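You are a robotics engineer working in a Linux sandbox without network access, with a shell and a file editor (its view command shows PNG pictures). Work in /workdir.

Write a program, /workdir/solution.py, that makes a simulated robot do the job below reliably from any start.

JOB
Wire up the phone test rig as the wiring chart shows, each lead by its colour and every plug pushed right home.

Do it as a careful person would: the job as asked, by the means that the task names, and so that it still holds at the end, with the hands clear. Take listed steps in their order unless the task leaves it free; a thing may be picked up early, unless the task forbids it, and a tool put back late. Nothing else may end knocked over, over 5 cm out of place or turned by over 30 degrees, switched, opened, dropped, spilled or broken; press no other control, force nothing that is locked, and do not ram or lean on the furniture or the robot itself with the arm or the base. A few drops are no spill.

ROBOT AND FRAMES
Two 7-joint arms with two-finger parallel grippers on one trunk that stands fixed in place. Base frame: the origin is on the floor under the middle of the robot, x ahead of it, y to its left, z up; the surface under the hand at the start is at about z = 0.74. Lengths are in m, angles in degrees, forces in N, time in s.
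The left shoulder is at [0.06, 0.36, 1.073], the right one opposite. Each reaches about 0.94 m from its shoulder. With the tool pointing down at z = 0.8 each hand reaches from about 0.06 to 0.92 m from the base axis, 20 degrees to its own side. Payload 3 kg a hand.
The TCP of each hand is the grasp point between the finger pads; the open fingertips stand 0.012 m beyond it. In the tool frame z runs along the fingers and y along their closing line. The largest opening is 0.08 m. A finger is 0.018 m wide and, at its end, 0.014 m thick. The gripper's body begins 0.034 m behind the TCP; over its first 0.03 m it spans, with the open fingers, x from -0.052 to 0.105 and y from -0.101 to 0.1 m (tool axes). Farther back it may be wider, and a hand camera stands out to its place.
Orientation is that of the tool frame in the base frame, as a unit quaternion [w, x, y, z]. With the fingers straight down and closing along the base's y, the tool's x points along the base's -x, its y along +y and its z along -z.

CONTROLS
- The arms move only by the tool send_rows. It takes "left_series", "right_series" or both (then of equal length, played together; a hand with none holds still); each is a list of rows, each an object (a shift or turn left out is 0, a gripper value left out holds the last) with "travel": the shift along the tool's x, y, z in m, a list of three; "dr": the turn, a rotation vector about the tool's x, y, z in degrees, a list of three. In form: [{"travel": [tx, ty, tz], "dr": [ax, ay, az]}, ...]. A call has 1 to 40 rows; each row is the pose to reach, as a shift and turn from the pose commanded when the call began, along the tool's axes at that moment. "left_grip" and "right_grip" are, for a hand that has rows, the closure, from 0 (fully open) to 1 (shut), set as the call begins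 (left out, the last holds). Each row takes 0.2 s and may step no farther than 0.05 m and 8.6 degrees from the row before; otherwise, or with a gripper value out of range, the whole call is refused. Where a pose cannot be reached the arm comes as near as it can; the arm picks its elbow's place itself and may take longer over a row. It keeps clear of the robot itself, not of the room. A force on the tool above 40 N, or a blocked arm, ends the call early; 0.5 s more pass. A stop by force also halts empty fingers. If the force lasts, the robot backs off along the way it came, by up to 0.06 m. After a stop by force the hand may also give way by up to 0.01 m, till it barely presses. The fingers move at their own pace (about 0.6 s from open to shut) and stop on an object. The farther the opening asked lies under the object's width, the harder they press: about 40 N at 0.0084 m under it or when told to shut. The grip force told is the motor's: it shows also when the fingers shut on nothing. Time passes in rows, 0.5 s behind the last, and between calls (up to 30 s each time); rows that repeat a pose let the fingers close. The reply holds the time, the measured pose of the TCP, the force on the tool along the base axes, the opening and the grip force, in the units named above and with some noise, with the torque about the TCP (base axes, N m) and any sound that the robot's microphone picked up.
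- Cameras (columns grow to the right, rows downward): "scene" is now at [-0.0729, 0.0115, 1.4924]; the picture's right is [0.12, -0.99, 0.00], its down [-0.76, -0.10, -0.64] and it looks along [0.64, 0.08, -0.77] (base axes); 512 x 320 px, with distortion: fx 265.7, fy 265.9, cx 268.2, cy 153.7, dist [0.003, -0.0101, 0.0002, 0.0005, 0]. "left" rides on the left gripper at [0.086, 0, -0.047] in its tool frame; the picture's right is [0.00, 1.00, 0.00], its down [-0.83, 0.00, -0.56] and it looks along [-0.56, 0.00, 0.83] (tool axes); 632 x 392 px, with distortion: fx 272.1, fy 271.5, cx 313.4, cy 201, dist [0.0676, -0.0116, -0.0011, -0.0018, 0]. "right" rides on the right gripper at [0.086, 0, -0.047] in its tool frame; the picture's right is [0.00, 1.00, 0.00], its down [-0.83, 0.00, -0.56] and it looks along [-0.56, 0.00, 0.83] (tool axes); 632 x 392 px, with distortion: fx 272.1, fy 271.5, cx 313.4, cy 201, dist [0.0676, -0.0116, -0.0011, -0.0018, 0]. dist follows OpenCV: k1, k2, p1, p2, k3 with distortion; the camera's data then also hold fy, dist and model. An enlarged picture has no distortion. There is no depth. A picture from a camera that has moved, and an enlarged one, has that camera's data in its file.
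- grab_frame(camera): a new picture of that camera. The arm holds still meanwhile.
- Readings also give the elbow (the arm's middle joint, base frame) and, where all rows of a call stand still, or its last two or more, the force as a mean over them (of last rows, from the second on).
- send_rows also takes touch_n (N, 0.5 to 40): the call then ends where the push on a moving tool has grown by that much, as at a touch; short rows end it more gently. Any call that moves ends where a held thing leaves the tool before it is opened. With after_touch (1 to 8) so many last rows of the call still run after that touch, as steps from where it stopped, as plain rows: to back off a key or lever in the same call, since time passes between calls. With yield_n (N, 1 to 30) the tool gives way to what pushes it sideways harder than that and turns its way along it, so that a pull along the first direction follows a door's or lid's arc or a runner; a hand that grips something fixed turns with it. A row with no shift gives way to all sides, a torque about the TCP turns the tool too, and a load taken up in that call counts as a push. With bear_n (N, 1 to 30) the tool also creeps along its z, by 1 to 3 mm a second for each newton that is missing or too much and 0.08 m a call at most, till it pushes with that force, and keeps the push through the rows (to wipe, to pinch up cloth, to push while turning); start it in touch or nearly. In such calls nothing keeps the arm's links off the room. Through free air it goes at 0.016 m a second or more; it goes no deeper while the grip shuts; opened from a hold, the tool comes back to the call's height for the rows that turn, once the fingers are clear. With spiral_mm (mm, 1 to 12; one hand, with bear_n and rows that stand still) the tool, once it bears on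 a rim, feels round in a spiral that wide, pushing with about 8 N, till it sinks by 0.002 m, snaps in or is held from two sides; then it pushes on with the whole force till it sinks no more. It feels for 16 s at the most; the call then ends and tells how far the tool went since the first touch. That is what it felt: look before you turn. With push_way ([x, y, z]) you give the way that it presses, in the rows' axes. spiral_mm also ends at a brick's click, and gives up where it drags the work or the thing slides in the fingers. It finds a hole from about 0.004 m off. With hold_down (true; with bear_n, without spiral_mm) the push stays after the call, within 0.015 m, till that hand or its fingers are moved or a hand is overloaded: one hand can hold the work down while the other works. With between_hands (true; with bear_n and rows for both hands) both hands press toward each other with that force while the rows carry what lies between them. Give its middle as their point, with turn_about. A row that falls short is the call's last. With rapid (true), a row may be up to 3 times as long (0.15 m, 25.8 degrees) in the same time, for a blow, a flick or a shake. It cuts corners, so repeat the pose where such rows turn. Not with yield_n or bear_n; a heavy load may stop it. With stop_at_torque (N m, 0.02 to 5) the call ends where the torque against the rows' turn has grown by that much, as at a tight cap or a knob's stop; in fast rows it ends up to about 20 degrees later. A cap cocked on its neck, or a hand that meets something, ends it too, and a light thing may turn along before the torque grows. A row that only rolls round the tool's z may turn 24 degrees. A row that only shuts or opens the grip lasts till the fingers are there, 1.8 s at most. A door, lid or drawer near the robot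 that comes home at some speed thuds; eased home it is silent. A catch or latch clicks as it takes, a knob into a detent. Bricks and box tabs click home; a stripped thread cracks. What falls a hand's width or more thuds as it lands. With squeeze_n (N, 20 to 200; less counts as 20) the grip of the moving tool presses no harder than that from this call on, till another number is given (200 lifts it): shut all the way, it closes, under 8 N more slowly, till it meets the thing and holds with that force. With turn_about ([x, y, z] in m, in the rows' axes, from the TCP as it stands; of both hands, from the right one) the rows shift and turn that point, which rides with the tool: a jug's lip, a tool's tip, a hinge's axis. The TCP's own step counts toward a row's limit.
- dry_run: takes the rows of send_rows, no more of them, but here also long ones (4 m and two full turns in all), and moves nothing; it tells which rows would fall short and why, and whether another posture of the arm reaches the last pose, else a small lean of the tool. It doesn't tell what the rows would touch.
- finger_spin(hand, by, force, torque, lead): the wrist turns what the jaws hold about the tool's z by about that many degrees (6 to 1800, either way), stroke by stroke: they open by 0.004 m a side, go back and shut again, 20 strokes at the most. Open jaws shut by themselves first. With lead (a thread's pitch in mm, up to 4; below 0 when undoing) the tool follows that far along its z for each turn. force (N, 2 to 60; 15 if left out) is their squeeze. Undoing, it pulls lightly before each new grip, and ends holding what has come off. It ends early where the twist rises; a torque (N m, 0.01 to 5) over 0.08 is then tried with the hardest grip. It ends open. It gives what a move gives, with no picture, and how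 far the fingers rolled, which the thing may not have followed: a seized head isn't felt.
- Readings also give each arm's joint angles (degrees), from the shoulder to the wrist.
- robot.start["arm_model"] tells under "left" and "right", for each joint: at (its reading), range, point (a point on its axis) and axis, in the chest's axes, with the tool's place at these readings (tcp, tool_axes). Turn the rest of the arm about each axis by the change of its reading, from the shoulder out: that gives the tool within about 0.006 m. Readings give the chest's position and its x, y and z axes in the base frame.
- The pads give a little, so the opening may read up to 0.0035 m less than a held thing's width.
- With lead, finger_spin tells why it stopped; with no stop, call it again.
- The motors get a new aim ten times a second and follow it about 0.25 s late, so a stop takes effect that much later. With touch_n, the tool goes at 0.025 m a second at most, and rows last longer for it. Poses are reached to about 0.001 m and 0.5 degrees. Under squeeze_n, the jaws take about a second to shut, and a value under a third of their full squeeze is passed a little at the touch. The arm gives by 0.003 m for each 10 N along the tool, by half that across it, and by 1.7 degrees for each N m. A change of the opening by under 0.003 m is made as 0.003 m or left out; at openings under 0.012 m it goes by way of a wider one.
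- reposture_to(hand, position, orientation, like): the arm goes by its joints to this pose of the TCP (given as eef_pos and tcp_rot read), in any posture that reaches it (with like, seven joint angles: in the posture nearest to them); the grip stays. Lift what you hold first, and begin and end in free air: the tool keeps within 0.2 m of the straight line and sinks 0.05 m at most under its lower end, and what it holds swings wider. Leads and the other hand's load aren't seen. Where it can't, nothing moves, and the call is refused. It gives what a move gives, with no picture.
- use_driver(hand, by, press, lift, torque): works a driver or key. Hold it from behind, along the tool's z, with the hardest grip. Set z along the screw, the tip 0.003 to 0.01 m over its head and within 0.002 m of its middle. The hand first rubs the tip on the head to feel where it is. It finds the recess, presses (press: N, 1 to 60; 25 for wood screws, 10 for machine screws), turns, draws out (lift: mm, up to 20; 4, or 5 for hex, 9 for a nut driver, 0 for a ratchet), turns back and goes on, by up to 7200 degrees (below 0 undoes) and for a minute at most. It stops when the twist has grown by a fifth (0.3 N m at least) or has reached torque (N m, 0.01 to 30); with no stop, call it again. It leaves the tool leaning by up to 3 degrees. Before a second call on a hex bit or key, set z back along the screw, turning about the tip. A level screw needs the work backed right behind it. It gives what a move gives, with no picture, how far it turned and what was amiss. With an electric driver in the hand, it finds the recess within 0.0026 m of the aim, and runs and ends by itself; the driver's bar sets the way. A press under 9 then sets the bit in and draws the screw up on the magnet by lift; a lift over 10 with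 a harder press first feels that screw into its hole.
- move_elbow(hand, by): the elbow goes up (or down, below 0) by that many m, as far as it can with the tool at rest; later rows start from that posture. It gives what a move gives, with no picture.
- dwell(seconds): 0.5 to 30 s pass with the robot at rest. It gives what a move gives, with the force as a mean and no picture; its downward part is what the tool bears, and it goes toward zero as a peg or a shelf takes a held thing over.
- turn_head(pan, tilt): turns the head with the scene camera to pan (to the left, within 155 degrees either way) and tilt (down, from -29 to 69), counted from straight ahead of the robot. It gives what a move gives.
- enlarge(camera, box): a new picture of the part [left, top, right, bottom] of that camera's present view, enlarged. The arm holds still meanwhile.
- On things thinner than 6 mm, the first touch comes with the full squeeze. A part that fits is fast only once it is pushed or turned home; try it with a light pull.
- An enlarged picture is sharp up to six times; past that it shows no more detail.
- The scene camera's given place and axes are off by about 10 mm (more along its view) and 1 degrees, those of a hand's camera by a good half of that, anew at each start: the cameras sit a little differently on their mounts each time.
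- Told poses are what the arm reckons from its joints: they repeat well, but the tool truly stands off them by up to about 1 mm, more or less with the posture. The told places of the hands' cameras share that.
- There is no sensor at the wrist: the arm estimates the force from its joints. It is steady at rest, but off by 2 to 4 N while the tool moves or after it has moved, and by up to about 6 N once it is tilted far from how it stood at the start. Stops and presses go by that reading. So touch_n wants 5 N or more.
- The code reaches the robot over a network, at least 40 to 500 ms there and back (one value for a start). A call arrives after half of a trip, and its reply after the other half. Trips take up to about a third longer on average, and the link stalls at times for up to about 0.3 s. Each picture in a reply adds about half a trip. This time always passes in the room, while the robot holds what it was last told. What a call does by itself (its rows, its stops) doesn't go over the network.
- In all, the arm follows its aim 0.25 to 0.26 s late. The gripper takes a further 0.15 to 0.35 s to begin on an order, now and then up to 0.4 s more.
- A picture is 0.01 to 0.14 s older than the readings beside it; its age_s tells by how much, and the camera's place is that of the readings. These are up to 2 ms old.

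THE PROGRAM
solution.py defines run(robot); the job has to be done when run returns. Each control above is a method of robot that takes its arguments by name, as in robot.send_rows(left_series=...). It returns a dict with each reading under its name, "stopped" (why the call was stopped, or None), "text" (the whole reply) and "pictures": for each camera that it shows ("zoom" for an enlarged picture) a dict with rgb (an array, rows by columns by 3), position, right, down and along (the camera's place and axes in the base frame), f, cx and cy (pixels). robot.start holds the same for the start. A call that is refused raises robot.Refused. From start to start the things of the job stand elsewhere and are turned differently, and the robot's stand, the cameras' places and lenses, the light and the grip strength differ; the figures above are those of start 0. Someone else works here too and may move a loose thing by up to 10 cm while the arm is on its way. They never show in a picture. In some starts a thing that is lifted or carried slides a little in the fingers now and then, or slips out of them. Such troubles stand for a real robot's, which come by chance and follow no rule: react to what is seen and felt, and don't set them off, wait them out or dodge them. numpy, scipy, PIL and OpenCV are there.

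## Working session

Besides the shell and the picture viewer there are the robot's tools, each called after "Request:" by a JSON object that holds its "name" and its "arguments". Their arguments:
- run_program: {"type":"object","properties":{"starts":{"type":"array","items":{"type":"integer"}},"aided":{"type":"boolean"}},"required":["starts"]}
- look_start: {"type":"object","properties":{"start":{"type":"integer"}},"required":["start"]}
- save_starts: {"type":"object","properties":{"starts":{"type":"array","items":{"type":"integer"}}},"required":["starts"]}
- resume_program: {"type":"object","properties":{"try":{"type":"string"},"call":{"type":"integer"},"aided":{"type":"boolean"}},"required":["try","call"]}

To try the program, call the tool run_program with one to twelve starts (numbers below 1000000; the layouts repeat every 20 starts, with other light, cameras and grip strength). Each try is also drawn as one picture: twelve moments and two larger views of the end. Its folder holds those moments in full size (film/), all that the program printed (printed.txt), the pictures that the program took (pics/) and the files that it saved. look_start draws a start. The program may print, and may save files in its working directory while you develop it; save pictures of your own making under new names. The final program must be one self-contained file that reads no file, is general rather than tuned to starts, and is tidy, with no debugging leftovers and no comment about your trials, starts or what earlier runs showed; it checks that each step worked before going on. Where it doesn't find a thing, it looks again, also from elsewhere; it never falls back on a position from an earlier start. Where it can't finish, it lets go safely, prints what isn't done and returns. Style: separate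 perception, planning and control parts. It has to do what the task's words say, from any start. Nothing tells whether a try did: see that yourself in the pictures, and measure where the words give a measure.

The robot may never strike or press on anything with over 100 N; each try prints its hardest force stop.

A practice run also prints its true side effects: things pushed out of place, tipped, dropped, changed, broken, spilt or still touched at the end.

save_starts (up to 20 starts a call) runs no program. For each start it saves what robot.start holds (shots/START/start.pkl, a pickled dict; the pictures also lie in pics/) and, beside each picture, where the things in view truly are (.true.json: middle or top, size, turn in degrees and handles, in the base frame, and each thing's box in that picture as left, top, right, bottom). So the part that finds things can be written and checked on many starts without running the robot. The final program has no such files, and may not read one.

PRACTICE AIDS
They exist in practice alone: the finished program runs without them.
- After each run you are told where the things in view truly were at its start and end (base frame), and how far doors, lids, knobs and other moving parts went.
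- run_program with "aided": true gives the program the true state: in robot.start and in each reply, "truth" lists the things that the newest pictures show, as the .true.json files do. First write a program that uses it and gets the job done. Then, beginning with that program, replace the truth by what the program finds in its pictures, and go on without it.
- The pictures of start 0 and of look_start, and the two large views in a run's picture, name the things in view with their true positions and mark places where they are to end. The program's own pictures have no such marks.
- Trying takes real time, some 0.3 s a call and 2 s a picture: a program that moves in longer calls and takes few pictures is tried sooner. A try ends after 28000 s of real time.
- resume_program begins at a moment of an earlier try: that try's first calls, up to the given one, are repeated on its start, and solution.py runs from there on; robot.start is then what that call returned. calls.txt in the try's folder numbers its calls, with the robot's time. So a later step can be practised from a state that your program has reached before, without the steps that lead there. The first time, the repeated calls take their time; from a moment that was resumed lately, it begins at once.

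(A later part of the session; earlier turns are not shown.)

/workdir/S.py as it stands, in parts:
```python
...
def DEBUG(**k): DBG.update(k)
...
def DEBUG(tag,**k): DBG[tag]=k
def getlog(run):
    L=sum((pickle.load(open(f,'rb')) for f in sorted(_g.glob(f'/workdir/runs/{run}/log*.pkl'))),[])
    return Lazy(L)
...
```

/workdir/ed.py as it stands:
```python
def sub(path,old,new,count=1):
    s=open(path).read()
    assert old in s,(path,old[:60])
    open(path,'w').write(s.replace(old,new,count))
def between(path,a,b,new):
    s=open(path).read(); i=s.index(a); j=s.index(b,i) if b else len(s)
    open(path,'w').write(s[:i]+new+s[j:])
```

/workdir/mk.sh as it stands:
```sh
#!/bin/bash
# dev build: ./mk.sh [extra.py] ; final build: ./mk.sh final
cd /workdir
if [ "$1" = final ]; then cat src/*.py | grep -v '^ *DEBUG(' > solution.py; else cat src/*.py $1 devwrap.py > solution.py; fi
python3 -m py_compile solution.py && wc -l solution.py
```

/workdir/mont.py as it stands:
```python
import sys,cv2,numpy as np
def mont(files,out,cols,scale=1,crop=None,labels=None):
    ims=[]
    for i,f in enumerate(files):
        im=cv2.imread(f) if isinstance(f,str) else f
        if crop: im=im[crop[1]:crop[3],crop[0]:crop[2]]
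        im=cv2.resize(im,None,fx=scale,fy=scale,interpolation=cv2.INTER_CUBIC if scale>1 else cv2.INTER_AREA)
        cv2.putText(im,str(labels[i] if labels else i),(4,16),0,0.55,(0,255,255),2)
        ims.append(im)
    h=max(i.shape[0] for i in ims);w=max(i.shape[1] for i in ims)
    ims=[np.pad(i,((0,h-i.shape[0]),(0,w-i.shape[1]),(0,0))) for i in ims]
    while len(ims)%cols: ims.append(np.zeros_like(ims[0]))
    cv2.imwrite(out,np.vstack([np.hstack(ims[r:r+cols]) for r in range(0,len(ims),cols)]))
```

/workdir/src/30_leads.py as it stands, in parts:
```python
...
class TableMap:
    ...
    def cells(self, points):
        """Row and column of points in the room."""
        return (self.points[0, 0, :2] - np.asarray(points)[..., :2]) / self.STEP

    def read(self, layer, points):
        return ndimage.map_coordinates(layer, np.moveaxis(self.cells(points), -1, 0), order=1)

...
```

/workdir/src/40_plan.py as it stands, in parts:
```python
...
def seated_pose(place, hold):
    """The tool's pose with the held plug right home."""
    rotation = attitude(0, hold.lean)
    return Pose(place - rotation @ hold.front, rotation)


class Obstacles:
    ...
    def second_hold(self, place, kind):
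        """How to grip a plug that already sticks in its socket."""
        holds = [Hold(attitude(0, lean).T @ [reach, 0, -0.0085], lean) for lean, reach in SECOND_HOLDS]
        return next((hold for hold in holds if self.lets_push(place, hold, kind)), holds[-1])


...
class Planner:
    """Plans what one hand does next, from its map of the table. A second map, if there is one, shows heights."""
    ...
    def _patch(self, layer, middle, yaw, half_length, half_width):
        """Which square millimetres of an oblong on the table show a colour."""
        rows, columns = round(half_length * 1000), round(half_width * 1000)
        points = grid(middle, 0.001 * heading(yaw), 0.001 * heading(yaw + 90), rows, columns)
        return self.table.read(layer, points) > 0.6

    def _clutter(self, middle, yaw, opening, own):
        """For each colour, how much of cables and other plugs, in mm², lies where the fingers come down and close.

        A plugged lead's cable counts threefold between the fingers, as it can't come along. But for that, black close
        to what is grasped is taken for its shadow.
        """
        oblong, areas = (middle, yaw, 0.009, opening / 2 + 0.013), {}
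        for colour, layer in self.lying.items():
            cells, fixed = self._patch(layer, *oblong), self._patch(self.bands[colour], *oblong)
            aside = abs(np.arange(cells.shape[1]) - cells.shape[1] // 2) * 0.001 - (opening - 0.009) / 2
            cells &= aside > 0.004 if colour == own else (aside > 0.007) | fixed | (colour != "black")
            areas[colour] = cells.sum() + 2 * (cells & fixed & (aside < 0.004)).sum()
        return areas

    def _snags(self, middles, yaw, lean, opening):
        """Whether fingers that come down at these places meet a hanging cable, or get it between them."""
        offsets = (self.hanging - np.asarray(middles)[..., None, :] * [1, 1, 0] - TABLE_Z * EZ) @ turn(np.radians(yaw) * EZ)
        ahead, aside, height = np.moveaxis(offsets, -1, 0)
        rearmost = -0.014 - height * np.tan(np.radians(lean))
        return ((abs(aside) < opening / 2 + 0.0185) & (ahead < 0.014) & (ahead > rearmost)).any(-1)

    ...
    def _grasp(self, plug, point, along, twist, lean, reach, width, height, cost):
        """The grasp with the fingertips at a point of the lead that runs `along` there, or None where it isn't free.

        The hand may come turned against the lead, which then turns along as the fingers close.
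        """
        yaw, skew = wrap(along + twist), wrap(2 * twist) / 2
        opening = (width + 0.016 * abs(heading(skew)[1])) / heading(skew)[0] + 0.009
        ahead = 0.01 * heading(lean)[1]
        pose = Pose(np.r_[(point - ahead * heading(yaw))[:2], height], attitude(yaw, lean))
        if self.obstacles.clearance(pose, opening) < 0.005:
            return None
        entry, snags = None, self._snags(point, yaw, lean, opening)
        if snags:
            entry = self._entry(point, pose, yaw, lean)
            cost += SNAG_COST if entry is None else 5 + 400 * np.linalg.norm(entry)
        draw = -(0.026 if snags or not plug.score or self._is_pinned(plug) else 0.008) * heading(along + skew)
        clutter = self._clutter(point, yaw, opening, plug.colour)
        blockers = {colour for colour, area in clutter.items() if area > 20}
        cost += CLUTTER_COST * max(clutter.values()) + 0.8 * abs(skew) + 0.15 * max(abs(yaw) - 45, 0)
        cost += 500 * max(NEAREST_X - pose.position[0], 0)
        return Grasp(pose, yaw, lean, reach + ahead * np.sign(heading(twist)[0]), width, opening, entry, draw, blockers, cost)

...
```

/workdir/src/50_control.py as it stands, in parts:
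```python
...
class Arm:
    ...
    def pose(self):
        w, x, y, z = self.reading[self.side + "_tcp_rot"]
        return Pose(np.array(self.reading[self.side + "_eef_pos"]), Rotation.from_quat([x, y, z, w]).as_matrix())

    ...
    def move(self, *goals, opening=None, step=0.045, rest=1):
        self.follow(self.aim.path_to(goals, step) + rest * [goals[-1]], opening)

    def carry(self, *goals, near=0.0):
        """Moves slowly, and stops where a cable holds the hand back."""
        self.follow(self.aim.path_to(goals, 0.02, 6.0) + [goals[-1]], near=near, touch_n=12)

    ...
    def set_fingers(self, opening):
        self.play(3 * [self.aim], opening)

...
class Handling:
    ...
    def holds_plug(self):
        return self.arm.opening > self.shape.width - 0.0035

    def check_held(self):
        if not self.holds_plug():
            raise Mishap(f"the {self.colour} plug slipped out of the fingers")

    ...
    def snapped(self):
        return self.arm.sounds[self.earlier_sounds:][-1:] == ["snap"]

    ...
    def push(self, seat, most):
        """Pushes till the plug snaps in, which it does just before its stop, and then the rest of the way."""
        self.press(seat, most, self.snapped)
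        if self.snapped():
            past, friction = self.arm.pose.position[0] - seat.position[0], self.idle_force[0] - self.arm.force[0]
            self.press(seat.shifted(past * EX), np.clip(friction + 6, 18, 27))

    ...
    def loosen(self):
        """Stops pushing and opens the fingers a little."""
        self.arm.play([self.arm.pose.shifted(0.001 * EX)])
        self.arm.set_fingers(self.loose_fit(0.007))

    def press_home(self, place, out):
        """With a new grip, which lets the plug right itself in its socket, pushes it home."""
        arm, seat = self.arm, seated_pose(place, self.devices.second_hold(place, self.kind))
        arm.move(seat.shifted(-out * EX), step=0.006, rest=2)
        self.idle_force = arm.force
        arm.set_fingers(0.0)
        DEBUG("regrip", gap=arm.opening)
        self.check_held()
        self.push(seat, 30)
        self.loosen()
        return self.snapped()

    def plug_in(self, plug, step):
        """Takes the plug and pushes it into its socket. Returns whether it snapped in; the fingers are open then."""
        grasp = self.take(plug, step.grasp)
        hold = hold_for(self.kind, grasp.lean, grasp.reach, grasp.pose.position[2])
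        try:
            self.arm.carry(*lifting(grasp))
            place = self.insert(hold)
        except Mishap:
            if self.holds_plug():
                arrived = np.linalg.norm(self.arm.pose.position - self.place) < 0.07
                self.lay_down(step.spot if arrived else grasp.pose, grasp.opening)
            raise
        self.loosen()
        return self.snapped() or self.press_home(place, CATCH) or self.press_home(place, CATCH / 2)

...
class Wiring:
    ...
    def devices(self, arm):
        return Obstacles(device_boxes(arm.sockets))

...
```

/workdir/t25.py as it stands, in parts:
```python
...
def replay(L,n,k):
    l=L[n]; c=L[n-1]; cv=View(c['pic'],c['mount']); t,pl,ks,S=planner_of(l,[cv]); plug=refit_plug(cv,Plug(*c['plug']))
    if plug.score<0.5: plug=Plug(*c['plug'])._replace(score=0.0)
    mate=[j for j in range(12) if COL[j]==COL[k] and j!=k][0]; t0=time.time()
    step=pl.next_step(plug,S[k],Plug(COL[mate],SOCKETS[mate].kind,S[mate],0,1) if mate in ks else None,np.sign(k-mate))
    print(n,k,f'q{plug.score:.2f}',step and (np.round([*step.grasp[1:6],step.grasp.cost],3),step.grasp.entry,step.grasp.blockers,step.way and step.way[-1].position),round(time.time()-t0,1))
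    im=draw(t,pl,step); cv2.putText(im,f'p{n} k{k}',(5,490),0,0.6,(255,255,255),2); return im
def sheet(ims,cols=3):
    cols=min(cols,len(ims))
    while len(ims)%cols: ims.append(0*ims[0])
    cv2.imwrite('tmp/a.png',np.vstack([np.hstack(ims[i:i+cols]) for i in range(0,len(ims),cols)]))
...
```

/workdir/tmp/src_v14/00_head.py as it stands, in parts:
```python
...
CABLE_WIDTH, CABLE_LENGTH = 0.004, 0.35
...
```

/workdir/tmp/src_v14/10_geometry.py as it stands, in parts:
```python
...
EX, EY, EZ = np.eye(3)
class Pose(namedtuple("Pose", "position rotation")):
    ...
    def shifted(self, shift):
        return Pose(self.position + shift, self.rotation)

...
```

View /workdir/tmp/b.png

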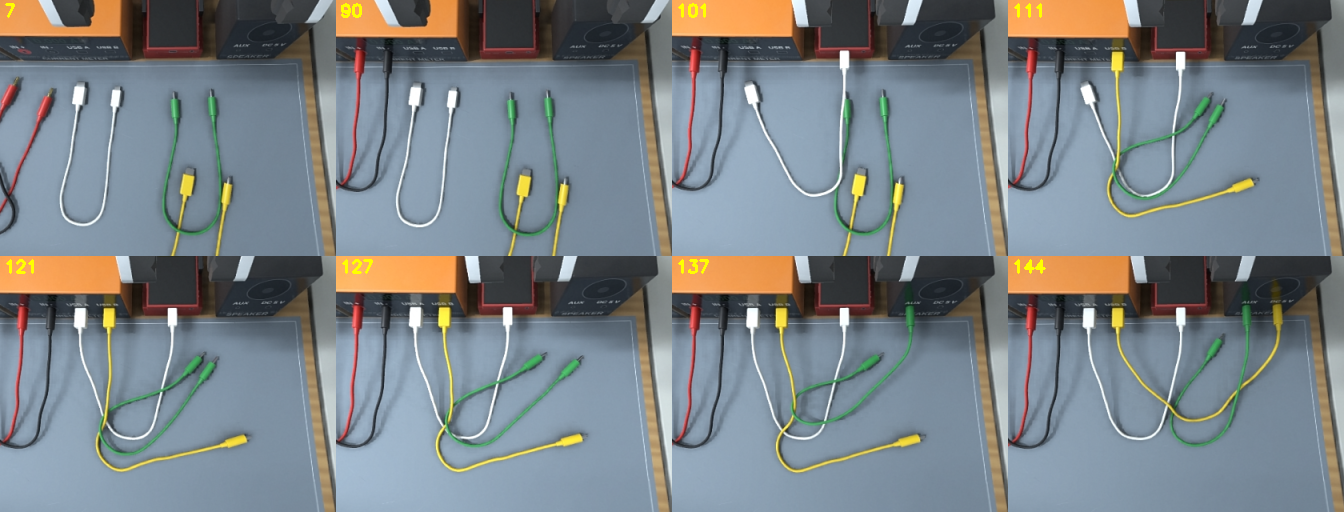

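```bash
cd /workdir && cat t58.py; cat t25.py; cat pv.py; python3 pv.py 042_start0 4 0.6 104 106 107 112 114 115 2>&1 | tail -2
```

```text
import re,glob,numpy as np
R=[]
for f in sorted(glob.glob('runs/0[1234]*/out.txt')):
    run=f.split('/')[1]
    if int(run[:3])<19 or int(run[:3]) in(22,25,35,36): continue
    cur=None;n=0
    for l in open(f):
        m=re.search(r'^(\d+)s c(\d+) p(\d+) +(\S+)',l)
        if not m: continue
        if m[4]=='STEP':
            n+=1; g=[float(x) for x in re.findall(r'\((-?[\d.]+)\)',l)]; cur=None
            if g and n<24: cur=dict(run=run,p=int(m[3]),k=int(re.search(r'k=(\d+)',l)[1]),shift='shift=None' not in l,g=g,bl=re.search(r'bl=(set\(\)|\{.*?\})',l)[1],sw='entry=[' in l,out=''); R.append(cur)
        elif cur and m[4]=='MISHAP': cur['out']+=l.split('what=the')[1].strip()[-22:]+';'
        elif cur and m[4]=='hooked': cur['out']+='^'
        elif cur and m[4]=='>>' and 'pop' in l: cur['out']+='POP'
print(len(R))
for name,sel in (('direct free',lambda r:not r['shift'] and r['bl']=='set()' and not r['sw']),('direct sweep',lambda r:not r['shift'] and r['bl']=='set()' and r['sw']),('direct blocked',lambda r:not r['shift'] and r['bl']!='set()'),
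   ('body shift',lambda r:r['shift'] and r['g'][3]>0.005),('near cable',lambda r:r['shift'] and r['g'][3]<0.005 and r['g'][2]<=0.065),('far cable',lambda r:r['shift'] and r['g'][3]<0.005 and r['g'][2]>0.065 and not r['sw']),('far cable sweep',lambda r:r['shift'] and r['g'][3]<0.005 and r['g'][2]>0.065 and r['sw'])):
    X=[r for r in R if sel(r)]; print(name,len(X),'trouble',sum(bool(r['out']) for r in X))
for r in R:
    if r['bl']!='set()' and not r['shift']: print(r['run'],f"{r['p']},{r['k']}",r['g'][5],r['bl'],r['sw'],r['out'])
# replay the planner on logged close looks: t25.py RUN:p,k:p,k ...   (p = the table view of the close look)
from S import *
import sys
COL='blue blue red black red black white yellow white green green yellow'.split()
st=pickle.load(open('shots/0/start.pkl','rb'))
def planner_of(l,closeups=()):
    S=l['sockets']; meter=S.mean(0)-np.mean([s.offset for s in SOCKETS])*EY
    v=View(l['pic'],l['mount']); ks=l.get('ins') or []
    v.hide(*[Pose(*l['pose']).place(box_points(*b)) for b in finger_boxes(l['gap'],0.002)],*[box_points(*plugged_box(S[j],SOCKETS[j].kind,0.002)) for j in ks])
    t=TableMap(v,meter,closeups)
    K=Kinematics(st,l['cam']); j0=l['joints'] if 'joints' in l else K.follow(K.rest,K.forward(K.rest)[0].path_to([Pose(*l['pose'])]))[0]
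    bulky=sum((l.get('bulky') or {}).values(),[])
    ob=Obstacles(device_boxes(S)+bulky+[standing_box(a,b,b[2]) for a,b in [plugged_box(S[j],SOCKETS[j].kind) for j in ks]])
    return t,Planner(t,Obstacles(device_boxes(S)),ob,lambda g:K.best_posture(j0,g),[Plug(COL[j],SOCKETS[j].kind,S[j],0,1) for j in ks],[]),ks,S
def draw(t,pl,step,centre=None):
    Z=2; im=cv2.resize(np.ascontiguousarray(t.rgb[:,:,::-1]),None,fx=Z,fy=Z,interpolation=cv2.INTER_CUBIC); px=lambda p:tuple(int(a*Z+Z/2) for a in t.cells(p)[::-1])
    for p in pl.hanging: cv2.circle(im,px(p),1,(255,0,255),-1)
    if step:
        g=step.grasp
        for pose,o,col in [(g.pose,g.opening,(0,255,255))]+([(step.way[-1],g.opening,(255,255,0))] if step.way else [])+([(g.pose.shifted(g.entry),0,(0,128,255))] if g.entry is not None else []):
            for b in finger_boxes(o):
                q=pose.place(box_points(*b)); q=q[q[:,2]<np.median(q[:,2])]; cv2.polylines(im,[cv2.convexHull(np.array([px(p) for p in q]))],True,col,1)
    return im[:250*Z,(330-125)*Z:(330+125)*Z]
def replay(L,n,k):
    l=L[n]; c=L[n-1]; cv=View(c['pic'],c['mount']); t,pl,ks,S=planner_of(l,[cv]); plug=refit_plug(cv,Plug(*c['plug']))
    if plug.score<0.5: plug=Plug(*c['plug'])._replace(score=0.0)
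    mate=[j for j in range(12) if COL[j]==COL[k] and j!=k][0]; t0=time.time()
    step=pl.next_step(plug,S[k],Plug(COL[mate],SOCKETS[mate].kind,S[mate],0,1) if mate in ks else None,np.sign(k-mate))
    print(n,k,f'q{plug.score:.2f}',step and (np.round([*step.grasp[1:6],step.grasp.cost],3),step.grasp.entry,step.grasp.blockers,step.way and step.way[-1].position),round(time.time()-t0,1))
    im=draw(t,pl,step); cv2.putText(im,f'p{n} k{k}',(5,490),0,0.6,(255,255,255),2); return im
def sheet(ims,cols=3):
    cols=min(cols,len(ims))
    while len(ims)%cols: ims.append(0*ims[0])
    cv2.imwrite('tmp/a.png',np.vstack([np.hstack(ims[i:i+cols]) for i in range(0,len(ims),cols)]))
if __name__=='__main__':
    ims=[]
    for a in sys.argv[1:]:
        run,*items=a.split(':'); L=getlog(run)
        for it in items: ims.append(replay(L,*map(int,it.split(','))))
    sheet(ims)
import sys,glob
from mont import mont
run,out,cols,scale=sys.argv[1],sys.argv[2],int(sys.argv[3]),float(sys.argv[4])
F=[f for f in sorted(glob.glob(f'runs/{run}/pics/*.png'),key=lambda f:int(f.split('/')[-1].split('_')[0])) if '/000_' not in f]
n=[int(a) for a in sys.argv[5:]]
mont([F[i] for i in n],f'tmp/{out}.png',cols,scale,labels=n)
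                                               ~~~^^^^^^^^^^^^^
ValueError: invalid literal for int() with base 10: '0.6'
```

```bash
cd /workdir && python3 pv.py 042_start0 b 3 0.7 104 106 107 112 114 115; python3 t58.py; python3 t25.py 042_start0:105,11
```

```text
1289
direct free 884 trouble 22
direct sweep 108 trouble 11
direct blocked 27 trouble 0
body shift 79 trouble 13
near cable 104 trouble 16
far cable 58 trouble 10
far cable sweep 29 trouble 20
019_start23 109,9 119.2 {'black', 'white'} False 
019_start25 37,1 83.2 {'black'} False 
019_start27 37,2 51.2 {'black'} False 
019_start33 62,9 97.238 {'yellow'} True 
020_start29 131,11 56.4 {'white'} False 
020_start39 129,11 70.4 {'white'} False 
020_start44 71,11 70.4 {'white', 'green'} False 
026_start73 61,7 79.8 {'black'} True 
026_start78 130,11 85.124 {'black'} True 
028_start130 69,10 158.4 {'yellow'} False 
030_start15 33,11 64.4 {'white'} False 
030_start7 33,11 62.4 {'white'} False 
037_start60 108,7 54.4 {'black'} False 
037_start73 75,7 78.2 {'black'} True 
038_start84 77,11 59.808 {'green'} False 
038_start84 157,2 139.554 {'black'} False 
038_start92 46,5 58.4 {'red'} False 
039_start90 67,6 56.8 {'red'} False 
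040_start150 70,6 64.8 {'red'} False 
040_start18 140,11 68.4 {'white'} False 
040_start7 46,2 55.2 {'black'} False 
040_start7 130,7 52.8 {'white'} False 
042_start0 105,11 84.4 {'green', 'white'} False 
042_start0 113,7 108.728 {'green'} False 
042_start18 62,11 70.4 {'white'} False 
042_start5 124,11 54.4 {'white'} False 
042_start9 100,7 126.0 {'green'} False 
105 11 q0.79 (array([-10.938,  28.   ,   0.024,   0.011,   0.02 ,  84.4  ]), None, {'white', 'green'}, None) 1.7
```

View /workdir/tmp/b.png

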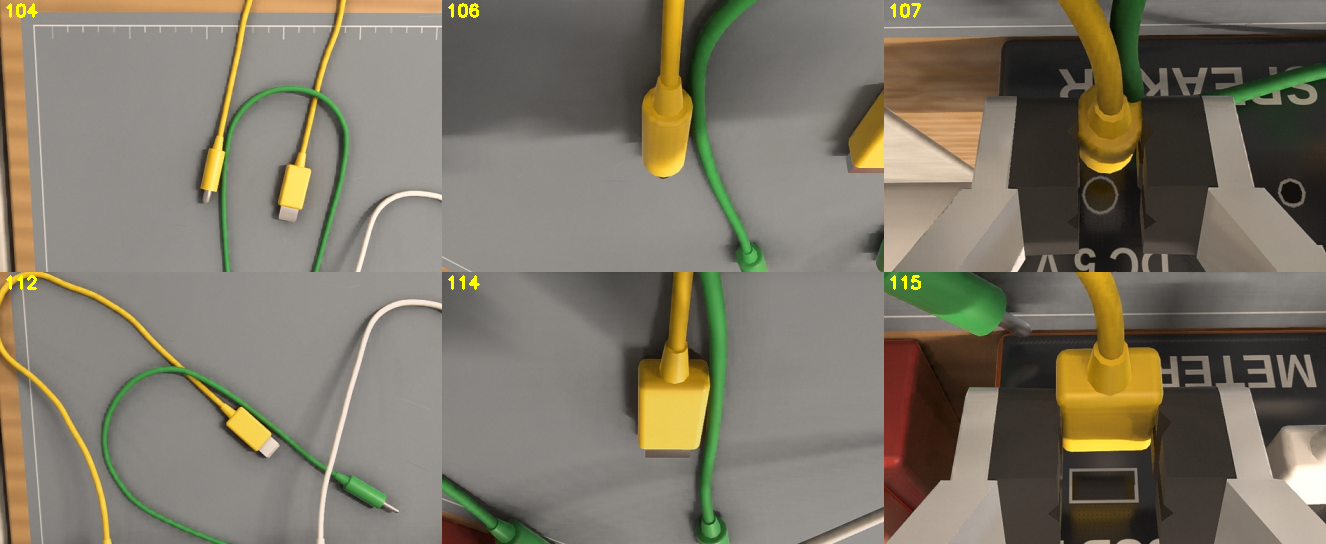

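```bash
cd /workdir && cp -r src tmp/src_v15 && cat ed.py mkres.py && cat > e8.py <<'EOF'
from ed import *
sub('src/40_plan.py','''        A plugged lead's cable counts threefold between the fingers, as it can't come along. But for that, black close
        to what is grasped is taken for its shadow.
''','''        What would be caught between them counts threefold. Unless a plugged lead's cable runs there, black close to
        what is grasped is taken for its shadow, and white on it for a glint.
''')
sub('src/40_plan.py','''            cells &= aside > 0.004 if colour == own else (aside > 0.007) | fixed | (colour != "black")
            areas[colour] = cells.sum() + 2 * (cells & fixed & (aside < 0.004)).sum()
''','''            cells &= aside > 0.004 if colour == own else fixed | (aside > {"black": 0.007, "white": 0.0}.get(colour, -1))
            areas[colour] = cells.sum() + 2 * (cells & (aside < 0.004)).sum()
''')
EOF
python3 e8.py; cat S.py; cat devwrap.py
```

```text
def sub(path,old,new,count=1):
    s=open(path).read()
    assert old in s,(path,old[:60])
    open(path,'w').write(s.replace(old,new,count))
def between(path,a,b,new):
    s=open(path).read(); i=s.index(a); j=s.index(b,i) if b else len(s)
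    open(path,'w').write(s[:i]+new+s[j:])
# mkres.py RUN PIC : writes res.py, which goes on from the state at that picture; prints the call to resume at
from S import *
import sys,base64,re
run,p=sys.argv[1],int(sys.argv[2]); L=getlog(run); G=[list.__getitem__(L,i) for i in range(len(L))]
st=pickle.load(open(f'shots/{run.split("start")[1]}/start.pkl','rb'))
st['pictures']={k:{**v,'rgb':np.zeros(v['rgb'].shape,bool)} for k,v in st['pictures'].items()}; st.pop('truth',None)
cal={l['cam']:(l['mount'],l['sockets']) for l in G if l.get('sockets') is not None}
ins=next(G[i]['ins'] for i in range(p,0,-1) if G[i].get('ins') is not None)
import zlib
open('res.py','w').write(f'''
import pickle,base64,zlib
def run(robot):
    st,cal,ins=pickle.loads(zlib.decompress(base64.b64decode({base64.b64encode(zlib.compress(pickle.dumps((st,cal,ins))))!r})))
    robot.start={{**st,**robot.start,'pictures':st['pictures']}}
    w=Wiring(robot); w.colours='blue blue red black red black white yellow white green green yellow'.split()
    w.mates=[next(n for n,o in enumerate(w.colours) if o==c and n!=k) for k,c in enumerate(w.colours)]
    for side,a in w.arms.items(): a.mount,a.sockets=cal[side]; a.kinematics=Kinematics(st,side)
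    w.meter=a.sockets.mean(0)-np.mean([s.offset for s in SOCKETS])*EY; w.plugged=set(ins)
    w.tries+=1; w.study_scene=lambda:None; w.calibrate=lambda a:None
    globals()['MOST_STEPS']={sys.argv[3] if len(sys.argv)>3 else 12}
    w.run(); print('open',set(range(12))-w.plugged)
''')
print([l[:60] for l in open(f'runs/{run}/calls.txt') if re.search('grab_frame|enlarge',l)][p],ins)
import glob as _g, json, pickle, time
DBG={}
def DEBUG(**k): DBG.update(k)
for _f in sorted(_g.glob('/workdir/src/*.py')): exec(compile(open(_f).read(),_f,'exec'))
from mont import mont
np.set_printoptions(precision=4,suppress=True,linewidth=200)
def load(path):
    p=json.load(open(path+'.json')); p['rgb']=cv2.imread(path+'.png')[:,:,::-1].copy(); return p
CAM_AXES=np.array([[0,1,0],[-0.828,0,-0.5607],[-0.5607,0,0.828]]).T
def toolframe(l,h):
    st=l['state']; q=st[h+'_tcp_rot']
    return np.array(st[h+'_eef_pos']),Rotation.from_quat([*q[1:],q[0]]).as_matrix()
def tri(obs):
    A=np.zeros((3,3));b=np.zeros(3)
    for v,uv in obs:
        d=unit(v.rays([uv])[0]); M=np.eye(3)-np.outer(d,d); A+=M;b+=M@v.position
    return np.linalg.solve(A,b)
def true_plug(t):
    c,k=t['name'].split()[:2]; s=SHAPES[k]; yaw=wrap(t['yaw']+90)
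    return Plug(c,k,np.array(t['centre'])+heading(yaw)*((0.009+s.length+s.tip)/2-s.tip),yaw,1)
def draw_pts(im,v,pts,col=(0,255,0)):
    w,n=outline(v,pts)
    for p in v.project(w@pts): cv2.circle(im,(int(p[0]*8),int(p[1]*8)),6,col,-1,cv2.LINE_AA,3)
def plug_pts(p): return p.front+body_points(SHAPES[p.kind])@turn(np.radians(p.yaw)*EZ).T
KINDS={'blue':['phone','usb'],'red':['banana'],'black':['banana'],'white':['usb','phone'],'yellow':['usb','power'],'green':['audio']}
def DEBUG(tag,**k): DBG[tag]=k
def getlog(run):
    L=sum((pickle.load(open(f,'rb')) for f in sorted(_g.glob(f'/workdir/runs/{run}/log*.pkl'))),[])
    return Lazy(L)
class Lazy(list):
    def __getitem__(s,i):
        l=list.__getitem__(s,i)
        if l['pic']['rgb'].ndim<3: l['pic']['rgb']=cv2.imdecode(l['pic']['rgb'],1)
        return l


# ---- development only
import pickle as _pk, traceback as _tb, time as _time
np.set_printoptions(precision=4,suppress=True,linewidth=250)
_OUT=open('out.txt','w'); _LOG=[]; _ST={'t':0,'n':0}
def _fmt(v):
    if isinstance(v,(float,np.floating)): return f'{v:.4g}'
    if isinstance(v,np.ndarray): return str(np.round(v,4 if abs(v).max()<1.2 else 1))
    return str(v).replace('np.float64','').replace('array','').replace('\n','')
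def DEBUG(tag,**k):
    print(f"{_ST['t']:.0f}s c{_ST['n']} p{len(_LOG)-1} {tag}",*[f'{a}={_fmt(b)}' for a,b in k.items()],file=_OUT,flush=True)
class _Rec:
    def __init__(s,r): s._r=r; s.start=r.start; s.Refused=r.Refused
    def __getattr__(s,name):
        def call(**k):
            import sys
            r=getattr(s._r,name)(**k); _ST['n']+=1; _ST['t']=r.get('time',_ST['t'])
            if name in('grab_frame','enlarge'):
                f=sys._getframe(1); loc={}
                if f.f_code.co_name=='look':
                    arm=f.f_locals['self']; loc={'ins':sorted(f.f_back.f_locals['self'].in_sockets()) if hasattr(f.f_back.f_locals.get('self'),'in_sockets') else None,'mount':arm.mount,'pose':tuple(arm.pose),'gap':arm.opening,'sockets':arm.sockets,'joints':arm.joints,'bulky':getattr(f.f_back.f_locals.get('self'),'bulky',None)}; f=f.f_back
                for a in('hold','plug','guess','k','kind'):
                    if a in f.f_locals and isinstance(f.f_locals[a],(tuple,int,str,np.integer)): v=f.f_locals[a]; loc[a]=tuple(v) if isinstance(v,tuple) else v
                p=dict(r['pictures']['zoom' if name=='enlarge' else k['camera']]); p['rgb']=cv2.imencode('.png',p['rgb'])[1]
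                _LOG.append(dict(cam=k['camera'],tag=f.f_code.co_name,pic=p,truth=r.get('truth'),t=_ST['t'],**loc))
            elif r.get('stopped') or r.get('heard'): DEBUG('  >>',stopped=r.get('stopped'),heard=r.get('heard'))
            return r
        return call
_run=run
def run(robot):
    try: _run(_Rec(robot))
    except Exception: print(_tb.format_exc()[-600:]); _tb.print_exc(file=_OUT)
    finally:
        DEBUG('finished',cpu=_time.process_time()); [_pk.dump(_LOG[i:i+70],open(f'log{i//70}.pkl','wb')) for i in range(0,len(_LOG),70)]
```

```bash
cd /workdir && cat > t66.py <<'EOF'
# which logged steps change between tmp/src_v15's _clutter and the present one
import re,glob,io,contextlib,textwrap
from t25 import *
src=open('tmp/src_v15/40_plan.py').read(); a=src.index('    def _clutter'); exec(textwrap.dedent(src[a:src.index('    def _snags')]))
old,new=_clutter,Planner._clutter; ims=[]
for f in sorted(glob.glob('runs/0[34]*/out.txt')):
    run=f.split('/')[1]
    if int(run[:3])<37: continue
    items=[];n=0
    for l in open(f):
        m=re.search(r'^(\d+)s c(\d+) p(\d+) +STEP k=(\d+)',l)
        if not m: continue
        n+=1; g=[float(x) for x in re.findall(r'\((-?[\d.]+)\)',l)]
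        if g and n<18 and (g[5]>25 or 'shift=None' not in l): items.append((int(m[3]),int(m[4])))
    if not items: continue
    L=getlog(run)
    for p,k in items:
        outs=[]
        for fn in (old,new):
            Planner._clutter=fn; s=io.StringIO()
            with contextlib.redirect_stdout(s): im=replay(L,p,k)
            t=s.getvalue(); v=[float(x) for x in re.search(r'array\(\[(.*?)\]',t)[1].split(',')] if 'array' in t else [0]*6
            outs.append((im,v,'None)' not in t))
        if outs[0][2]!=outs[1][2] or outs[0][1][3]!=outs[1][1][3]:
            print(run,p,k,[('S' if s else 'D',v[2],v[3],round(v[5])) for _,v,s in outs],flush=True); ims+=[o[0][100:450,75:425] for o in outs]
sheet(ims,4)
EOF
OMP_NUM_THREADS=1 timeout 570 python3 t66.py
```

```text
037_start110 53 8 [('S', 0.043, 0.004, 67), ('S', 0.015, 0.013, 129)]
037_start130 53 8 [('S', 0.043, 0.004, 67), ('D', 0.018, 0.013, 177)]
037_start70 53 8 [('S', 0.043, 0.004, 71), ('S', 0.015, 0.013, 117)]
037_start90 53 8 [('S', 0.043, 0.004, 67), ('D', 0.018, 0.013, 181)]
038_start50 53 8 [('S', 0.043, 0.004, 75), ('S', 0.015, 0.013, 131)]
038_start75 61 1 [('S', 0.058, 0.004, 83), ('S', 0.026, 0.016, 56)]
039_start30 61 8 [('S', 0.043, 0.004, 67), ('D', 0.018, 0.013, 179)]
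039_start70 61 8 [('S', 0.043, 0.004, 69), ('D', 0.018, 0.013, 181)]
040_start15 61 1 [('S', 0.055, 0.004, 70), ('S', 0.026, 0.016, 56)]
040_start150 53 8 [('S', 0.043, 0.004, 77), ('S', 0.015, 0.013, 133)]
040_start30 53 8 [('S', 0.043, 0.004, 67), ('D', 0.018, 0.013, 181)]
040_start44 77 11 [('D', 0.024, 0.011, 148), ('S', 0.108, 0.004, 101)]
040_start70 53 8 [('S', 0.043, 0.004, 71), ('S', 0.015, 0.013, 127)]
042_start0 105 11 [('D', 0.024, 0.011, 84), ('S', 0.076, 0.004, 64)]
042_start0 113 7 [('D', 0.02, 0.016, 109), ('S', 0.101, 0.004, 86)]
```

View /workdir/tmp/a.png

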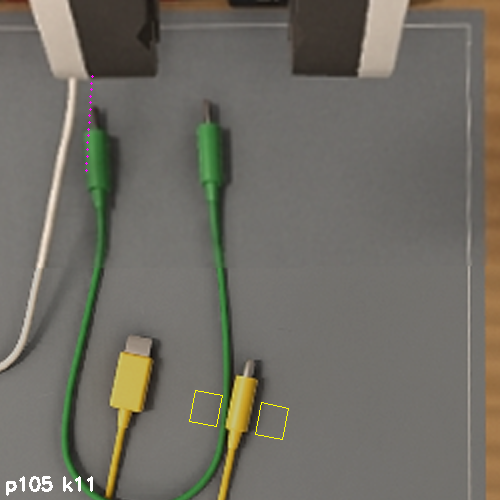

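```bash
cd /workdir && cat > t67.py <<'EOF'
import re,glob,io,contextlib,textwrap
from t25 import *
src=open('tmp/src_v15/40_plan.py').read(); a=src.index('    def _clutter'); exec(textwrap.dedent(src[a:src.index('    def _snags')]))
old,new=_clutter,Planner._clutter; ims=[]
for a in sys.argv[1:]:
    run,it=a.split(':'); L=getlog(run)
    for fn in (old,new):
        Planner._clutter=fn; ims.append(replay(L,*map(int,it.split(',')))[150:500,75:425])
sheet(ims,4)
EOF
OMP_NUM_THREADS=1 python3 t67.py 040_start150:53,8 040_start30:53,8 040_start15:61,1 040_start44:77,11 | cut -c1-170
```

```text
53 8 q0.90 (array([ 9.429,  0.   ,  0.043,  0.004,  0.013, 77.111]), None, {'red'}, array([ 0.4668, -0.2124,  0.7542])) 1.0
53 8 q0.90 (array([-52.071,   0.   ,   0.015,   0.013,   0.063, 133.061]), None, {'red'}, array([ 0.4746, -0.2024,  0.7542])) 1.2
53 8 q0.88 (array([ 9.048,  0.   ,  0.043,  0.004,  0.013, 67.11 ]), None, set(), array([ 0.4371, -0.1918,  0.7542])) 1.4
53 8 q0.88 (array([  8.298,  16.   ,   0.018,   0.013,   0.022, 180.8  ]), None, {'red'}, None) 1.5
61 1 q0.92 (array([17.62 , 12.   ,  0.055,  0.004,  0.025, 69.6  ]), None, set(), array([0.6048, 0.1546, 0.7558])) 0.8
61 1 q0.92 (array([-8.88 , 28.   ,  0.026,  0.016,  0.069, 56.4  ]), None, set(), array([0.6335, 0.1946, 0.7571])) 1.0
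77 11 q0.89 (array([ -9.252,  28.   ,   0.024,   0.011,   0.023, 148.4  ]), None, {'black', 'green'}, None) 1.4
77 11 q0.89 (array([ 88.685,   0.   ,   0.108,   0.004,   0.013, 100.553]), None, set(), array([ 0.43  , -0.1452,  0.7542])) 1.7
```

View /workdir/tmp/a.png

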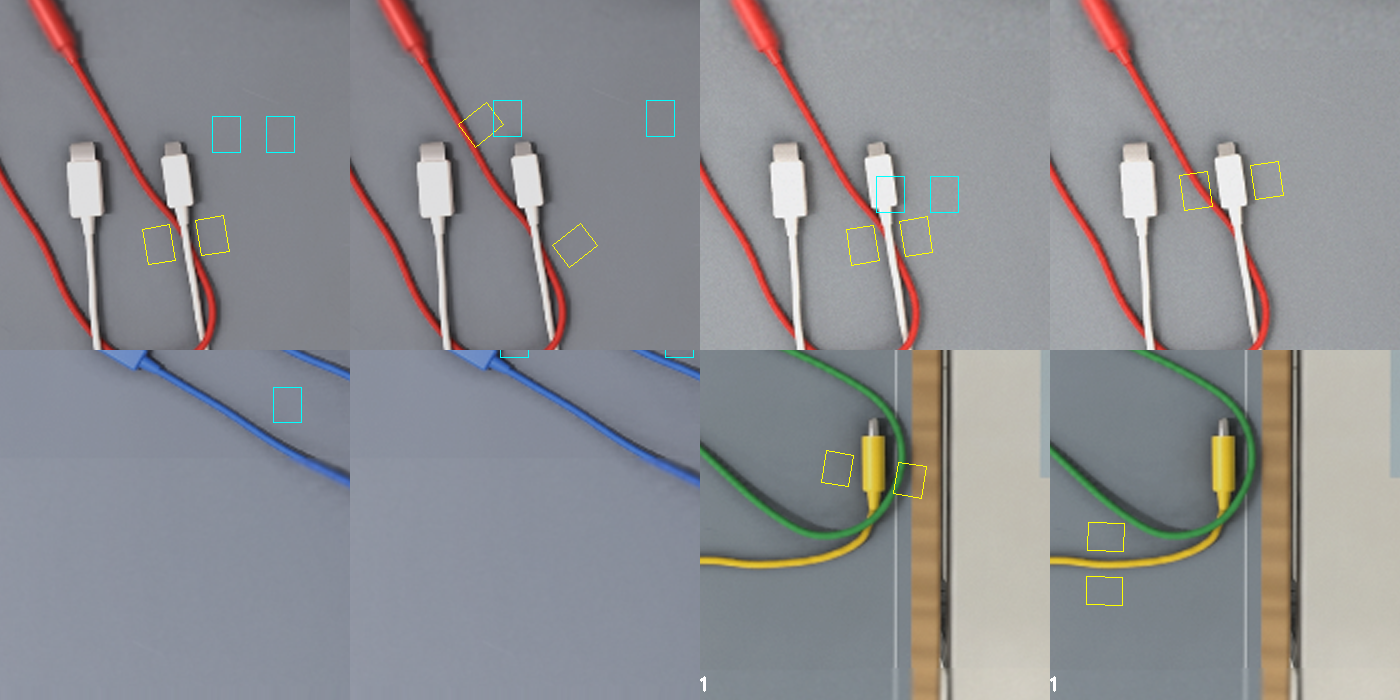

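```bash
cd /workdir && cat > e8.py <<'EOF'
from ed import *
P,C='src/40_plan.py','src/50_control.py'
between(P,'    def _clutter','    def _snags','''    def _clutter(self, middle, yaw, opening, own, by_body):
        """For each colour, how much of cables and other plugs, in mm², lies where the fingers come down and close.

        What they would catch counts threefold if it is plugged in, or if it would be carried off with a plug.
        Black close to what is grasped may be its shadow, and white on it a glint.
        """
        oblong, areas = (middle, yaw, 0.009, opening / 2 + 0.013), {}
        for colour, layer in self.lying.items():
            cells, fixed = self._patch(layer, *oblong), self._patch(self.bands[colour], *oblong)
            aside = abs(np.arange(cells.shape[1]) - cells.shape[1] // 2) * 0.001 - (opening - 0.009) / 2
            cells &= aside > 0.004 if colour == own else fixed | (aside > {"black": 0.007, "white": 0.0}.get(colour, -1))
            areas[colour] = cells.sum() + 2 * (cells & (aside < 0.004) & (fixed | by_body)).sum()
        return areas

''')
sub(P,'self._clutter(point, yaw, opening, plug.colour)','self._clutter(point, yaw, opening, plug.colour, width > CABLE_WIDTH)')
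between(C,'    def press_home','    def plug_in','''    def regrip(self, pose):
        """Grips the plug in its socket anew. One that sags is taken from lower down, and raised."""
        arm, opening = self.arm, self.arm.opening
        arm.move(pose, step=0.006, rest=2)
        self.idle_force = arm.force
        arm.set_fingers(0.0)
        if not self.holds_plug():
            arm.set_fingers(opening)
            arm.carry(pose.shifted(-0.008 * EZ), near=0.008)
            arm.set_fingers(0.0)
            arm.move(pose, step=0.003)
        DEBUG("regrip", gap=arm.opening)
        self.check_held()

    def press_home(self, place, out):
        """With a new grip, which lets the plug right itself in its socket, pushes it home."""
        seat = seated_pose(place, self.devices.second_hold(place, self.kind))
        self.regrip(seat.shifted(-out * EX))
        self.push(seat, 30)
        self.loosen()
        return self.snapped()

''')
EOF
python3 e8.py && python3 tidy.py; ls shots | tr '\n' ' '; python3 mkres.py 042_start0 207 6 && ./mk.sh res.py; sed -n 608,613p runs/042_start0/calls.txt | cut -c1-100
```

```text
attrs set()
default never overridden outline count
max line 128 lines>130: 0 >120: 30
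0 1 10 11 110 12 13 14 15 150 16 17 18 19 2 3 4 44 5 6 64 7 70 78 8 9 90 610 1084.2 s grab_frame
 [0, 1, 2, 3, 4, 5, 6, 7, 8, 9, 10, 11]
2044 solution.py
608 1081.2 s send_rows
609 1084.0 s send_rows
610 1084.2 s grab_frame
611 1087.9 s send_rows
612 1090.5 s send_rows
613 1091.7 s send_rows
```

Request:
{"name": "resume_program", "arguments": {"try": "042_start0", "call": 610, "aided": true}}

```text
start 0: the program ran to its end; ended at 1332 s after 159 calls; force stops 0; side effects: none; picture: runs/043_start0/film.png
truly, at the start (base frame, m): blue lead middle [0.577, 0.336, 0.742]; blue phone plug middle [0.681, 0.297, 0.744], turned -125.0 degrees; blue usb plug middle [0.649, 0.251, 0.744], turned -125.0 degrees; red lead middle [0.539, 0.069, 0.742]; red banana plug middle [0.653, 0.059, 0.745], turned -110.0 degrees; red banana plug middle [0.634, 0.006, 0.745], turned -108.0 degrees; black lead middle [0.521, 0.089, 0.745]; black banana plug middle [0.6, 0.174, 0.745], turned -54.0 degrees; black banana plug middle [0.628, 0.127, 0.746], turned -54.0 degrees; white lead middle [0.538, -0.062, 0.742]; white usb plug middle [0.648, -0.044, 0.744], turned -96.0 degrees; white phone plug middle [0.642, -0.1, 0.744], turned -96.0 degrees; yellow lead middle [0.405, -0.211, 0.742]; yellow usb plug middle [0.517, -0.206, 0.744], turned -102.0 degrees; yellow power plug middle [0.506, -0.261, 0.745], turned -102.0 degrees; green lead middle [0.522, -0.215, 0.743]
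truly, at the end (base frame, m): blue lead middle [0.585, 0.218, 0.76]; blue phone plug middle [0.691, 0.261, 0.776], turned -90.0 degrees; blue usb plug middle [0.691, 0.18, 0.776], turned -90.0 degrees; red lead middle [0.585, 0.076, 0.758]; red banana plug middle [0.693, 0.128, 0.776], turned -90.0 degrees; red banana plug middle [0.693, 0.022, 0.776], turned -90.0 degrees; black lead middle [0.585, 0.037, 0.758]; black banana plug middle [0.693, 0.086, 0.776], turned -90.0 degrees; black banana plug middle [0.693, -0.016, 0.776], turned -91.0 degrees; white lead middle [0.601, -0.161, 0.771]; white usb plug middle [0.691, -0.058, 0.776], turned -89.0 degrees; white phone plug middle [0.691, -0.187, 0.776], turned -90.0 degrees; yellow lead middle [0.599, -0.198, 0.765]; yellow usb plug middle [0.69, -0.099, 0.776], turned -87.0 degrees; yellow power plug middle [0.691, -0.321, 0.776], turned -91.0 degrees; green lead middle [0.603, -0.239, 0.775]
Going on from a new look: the white plug slipped out of the fingers.
Going on from a new look: the fingers didn't close on the white lead alone.
Going on from a new look: the fingers didn't close on the white lead alone.
open set()
```

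```bash
cd /workdir && python3 p2.py 24 043_start0; grep -n "regrip\|gripped\|skew" runs/043_start0/out.txt | cut -c1-120; ./mk.sh; grep -c regrip solution.py
```

```text
start0  8!slip[13] S8~24(p20,r123,c125)POP!grip[20] S8~20(p32,r56,c110)!grip[32]^ S8~36(p39,r77,c113)^ 8~20 | 1332s
12:1108s c19 p10 skew shift=[ -0.2   0.1 200.1] q=0.878
41:1124s c30 p13 regrip gap=0
44:1135s c34 p14 skew shift=[ -0.3   1.1 280.8] q=0.5638
76:1156s c49 p20 gripped gap=0 force=[ 0.6 -0.5 -1.6] err=[0.0127 0.9554 0.3   ]
81:1169s c56 p23 skew shift=[ -0.3   1.1 201.3] q=0.5602
115:1196s c76 p32 gripped gap=0 force=[ 1.1  0.3 -2.5] err=[-0.5064 -0.0622  1.0005]
132:1224s c91 p33 skew shift=[ 1.1  1.4 68.1] q=0.32
163:1246s c106 p39 gripped gap=0.0013 force=[ 2.1  0.7 -0.9] err=[0.4457 0.9998 0.0735]
167:1268s c113 p40 skew shift=[-0.7 -1.2 -2.4] q=0.1407
200:1292s c130 p48 gripped gap=0.012 force=[1.3 0.9 0.6] err=[0.1456 0.1066 0.7531]
2032 solution.py
3
```

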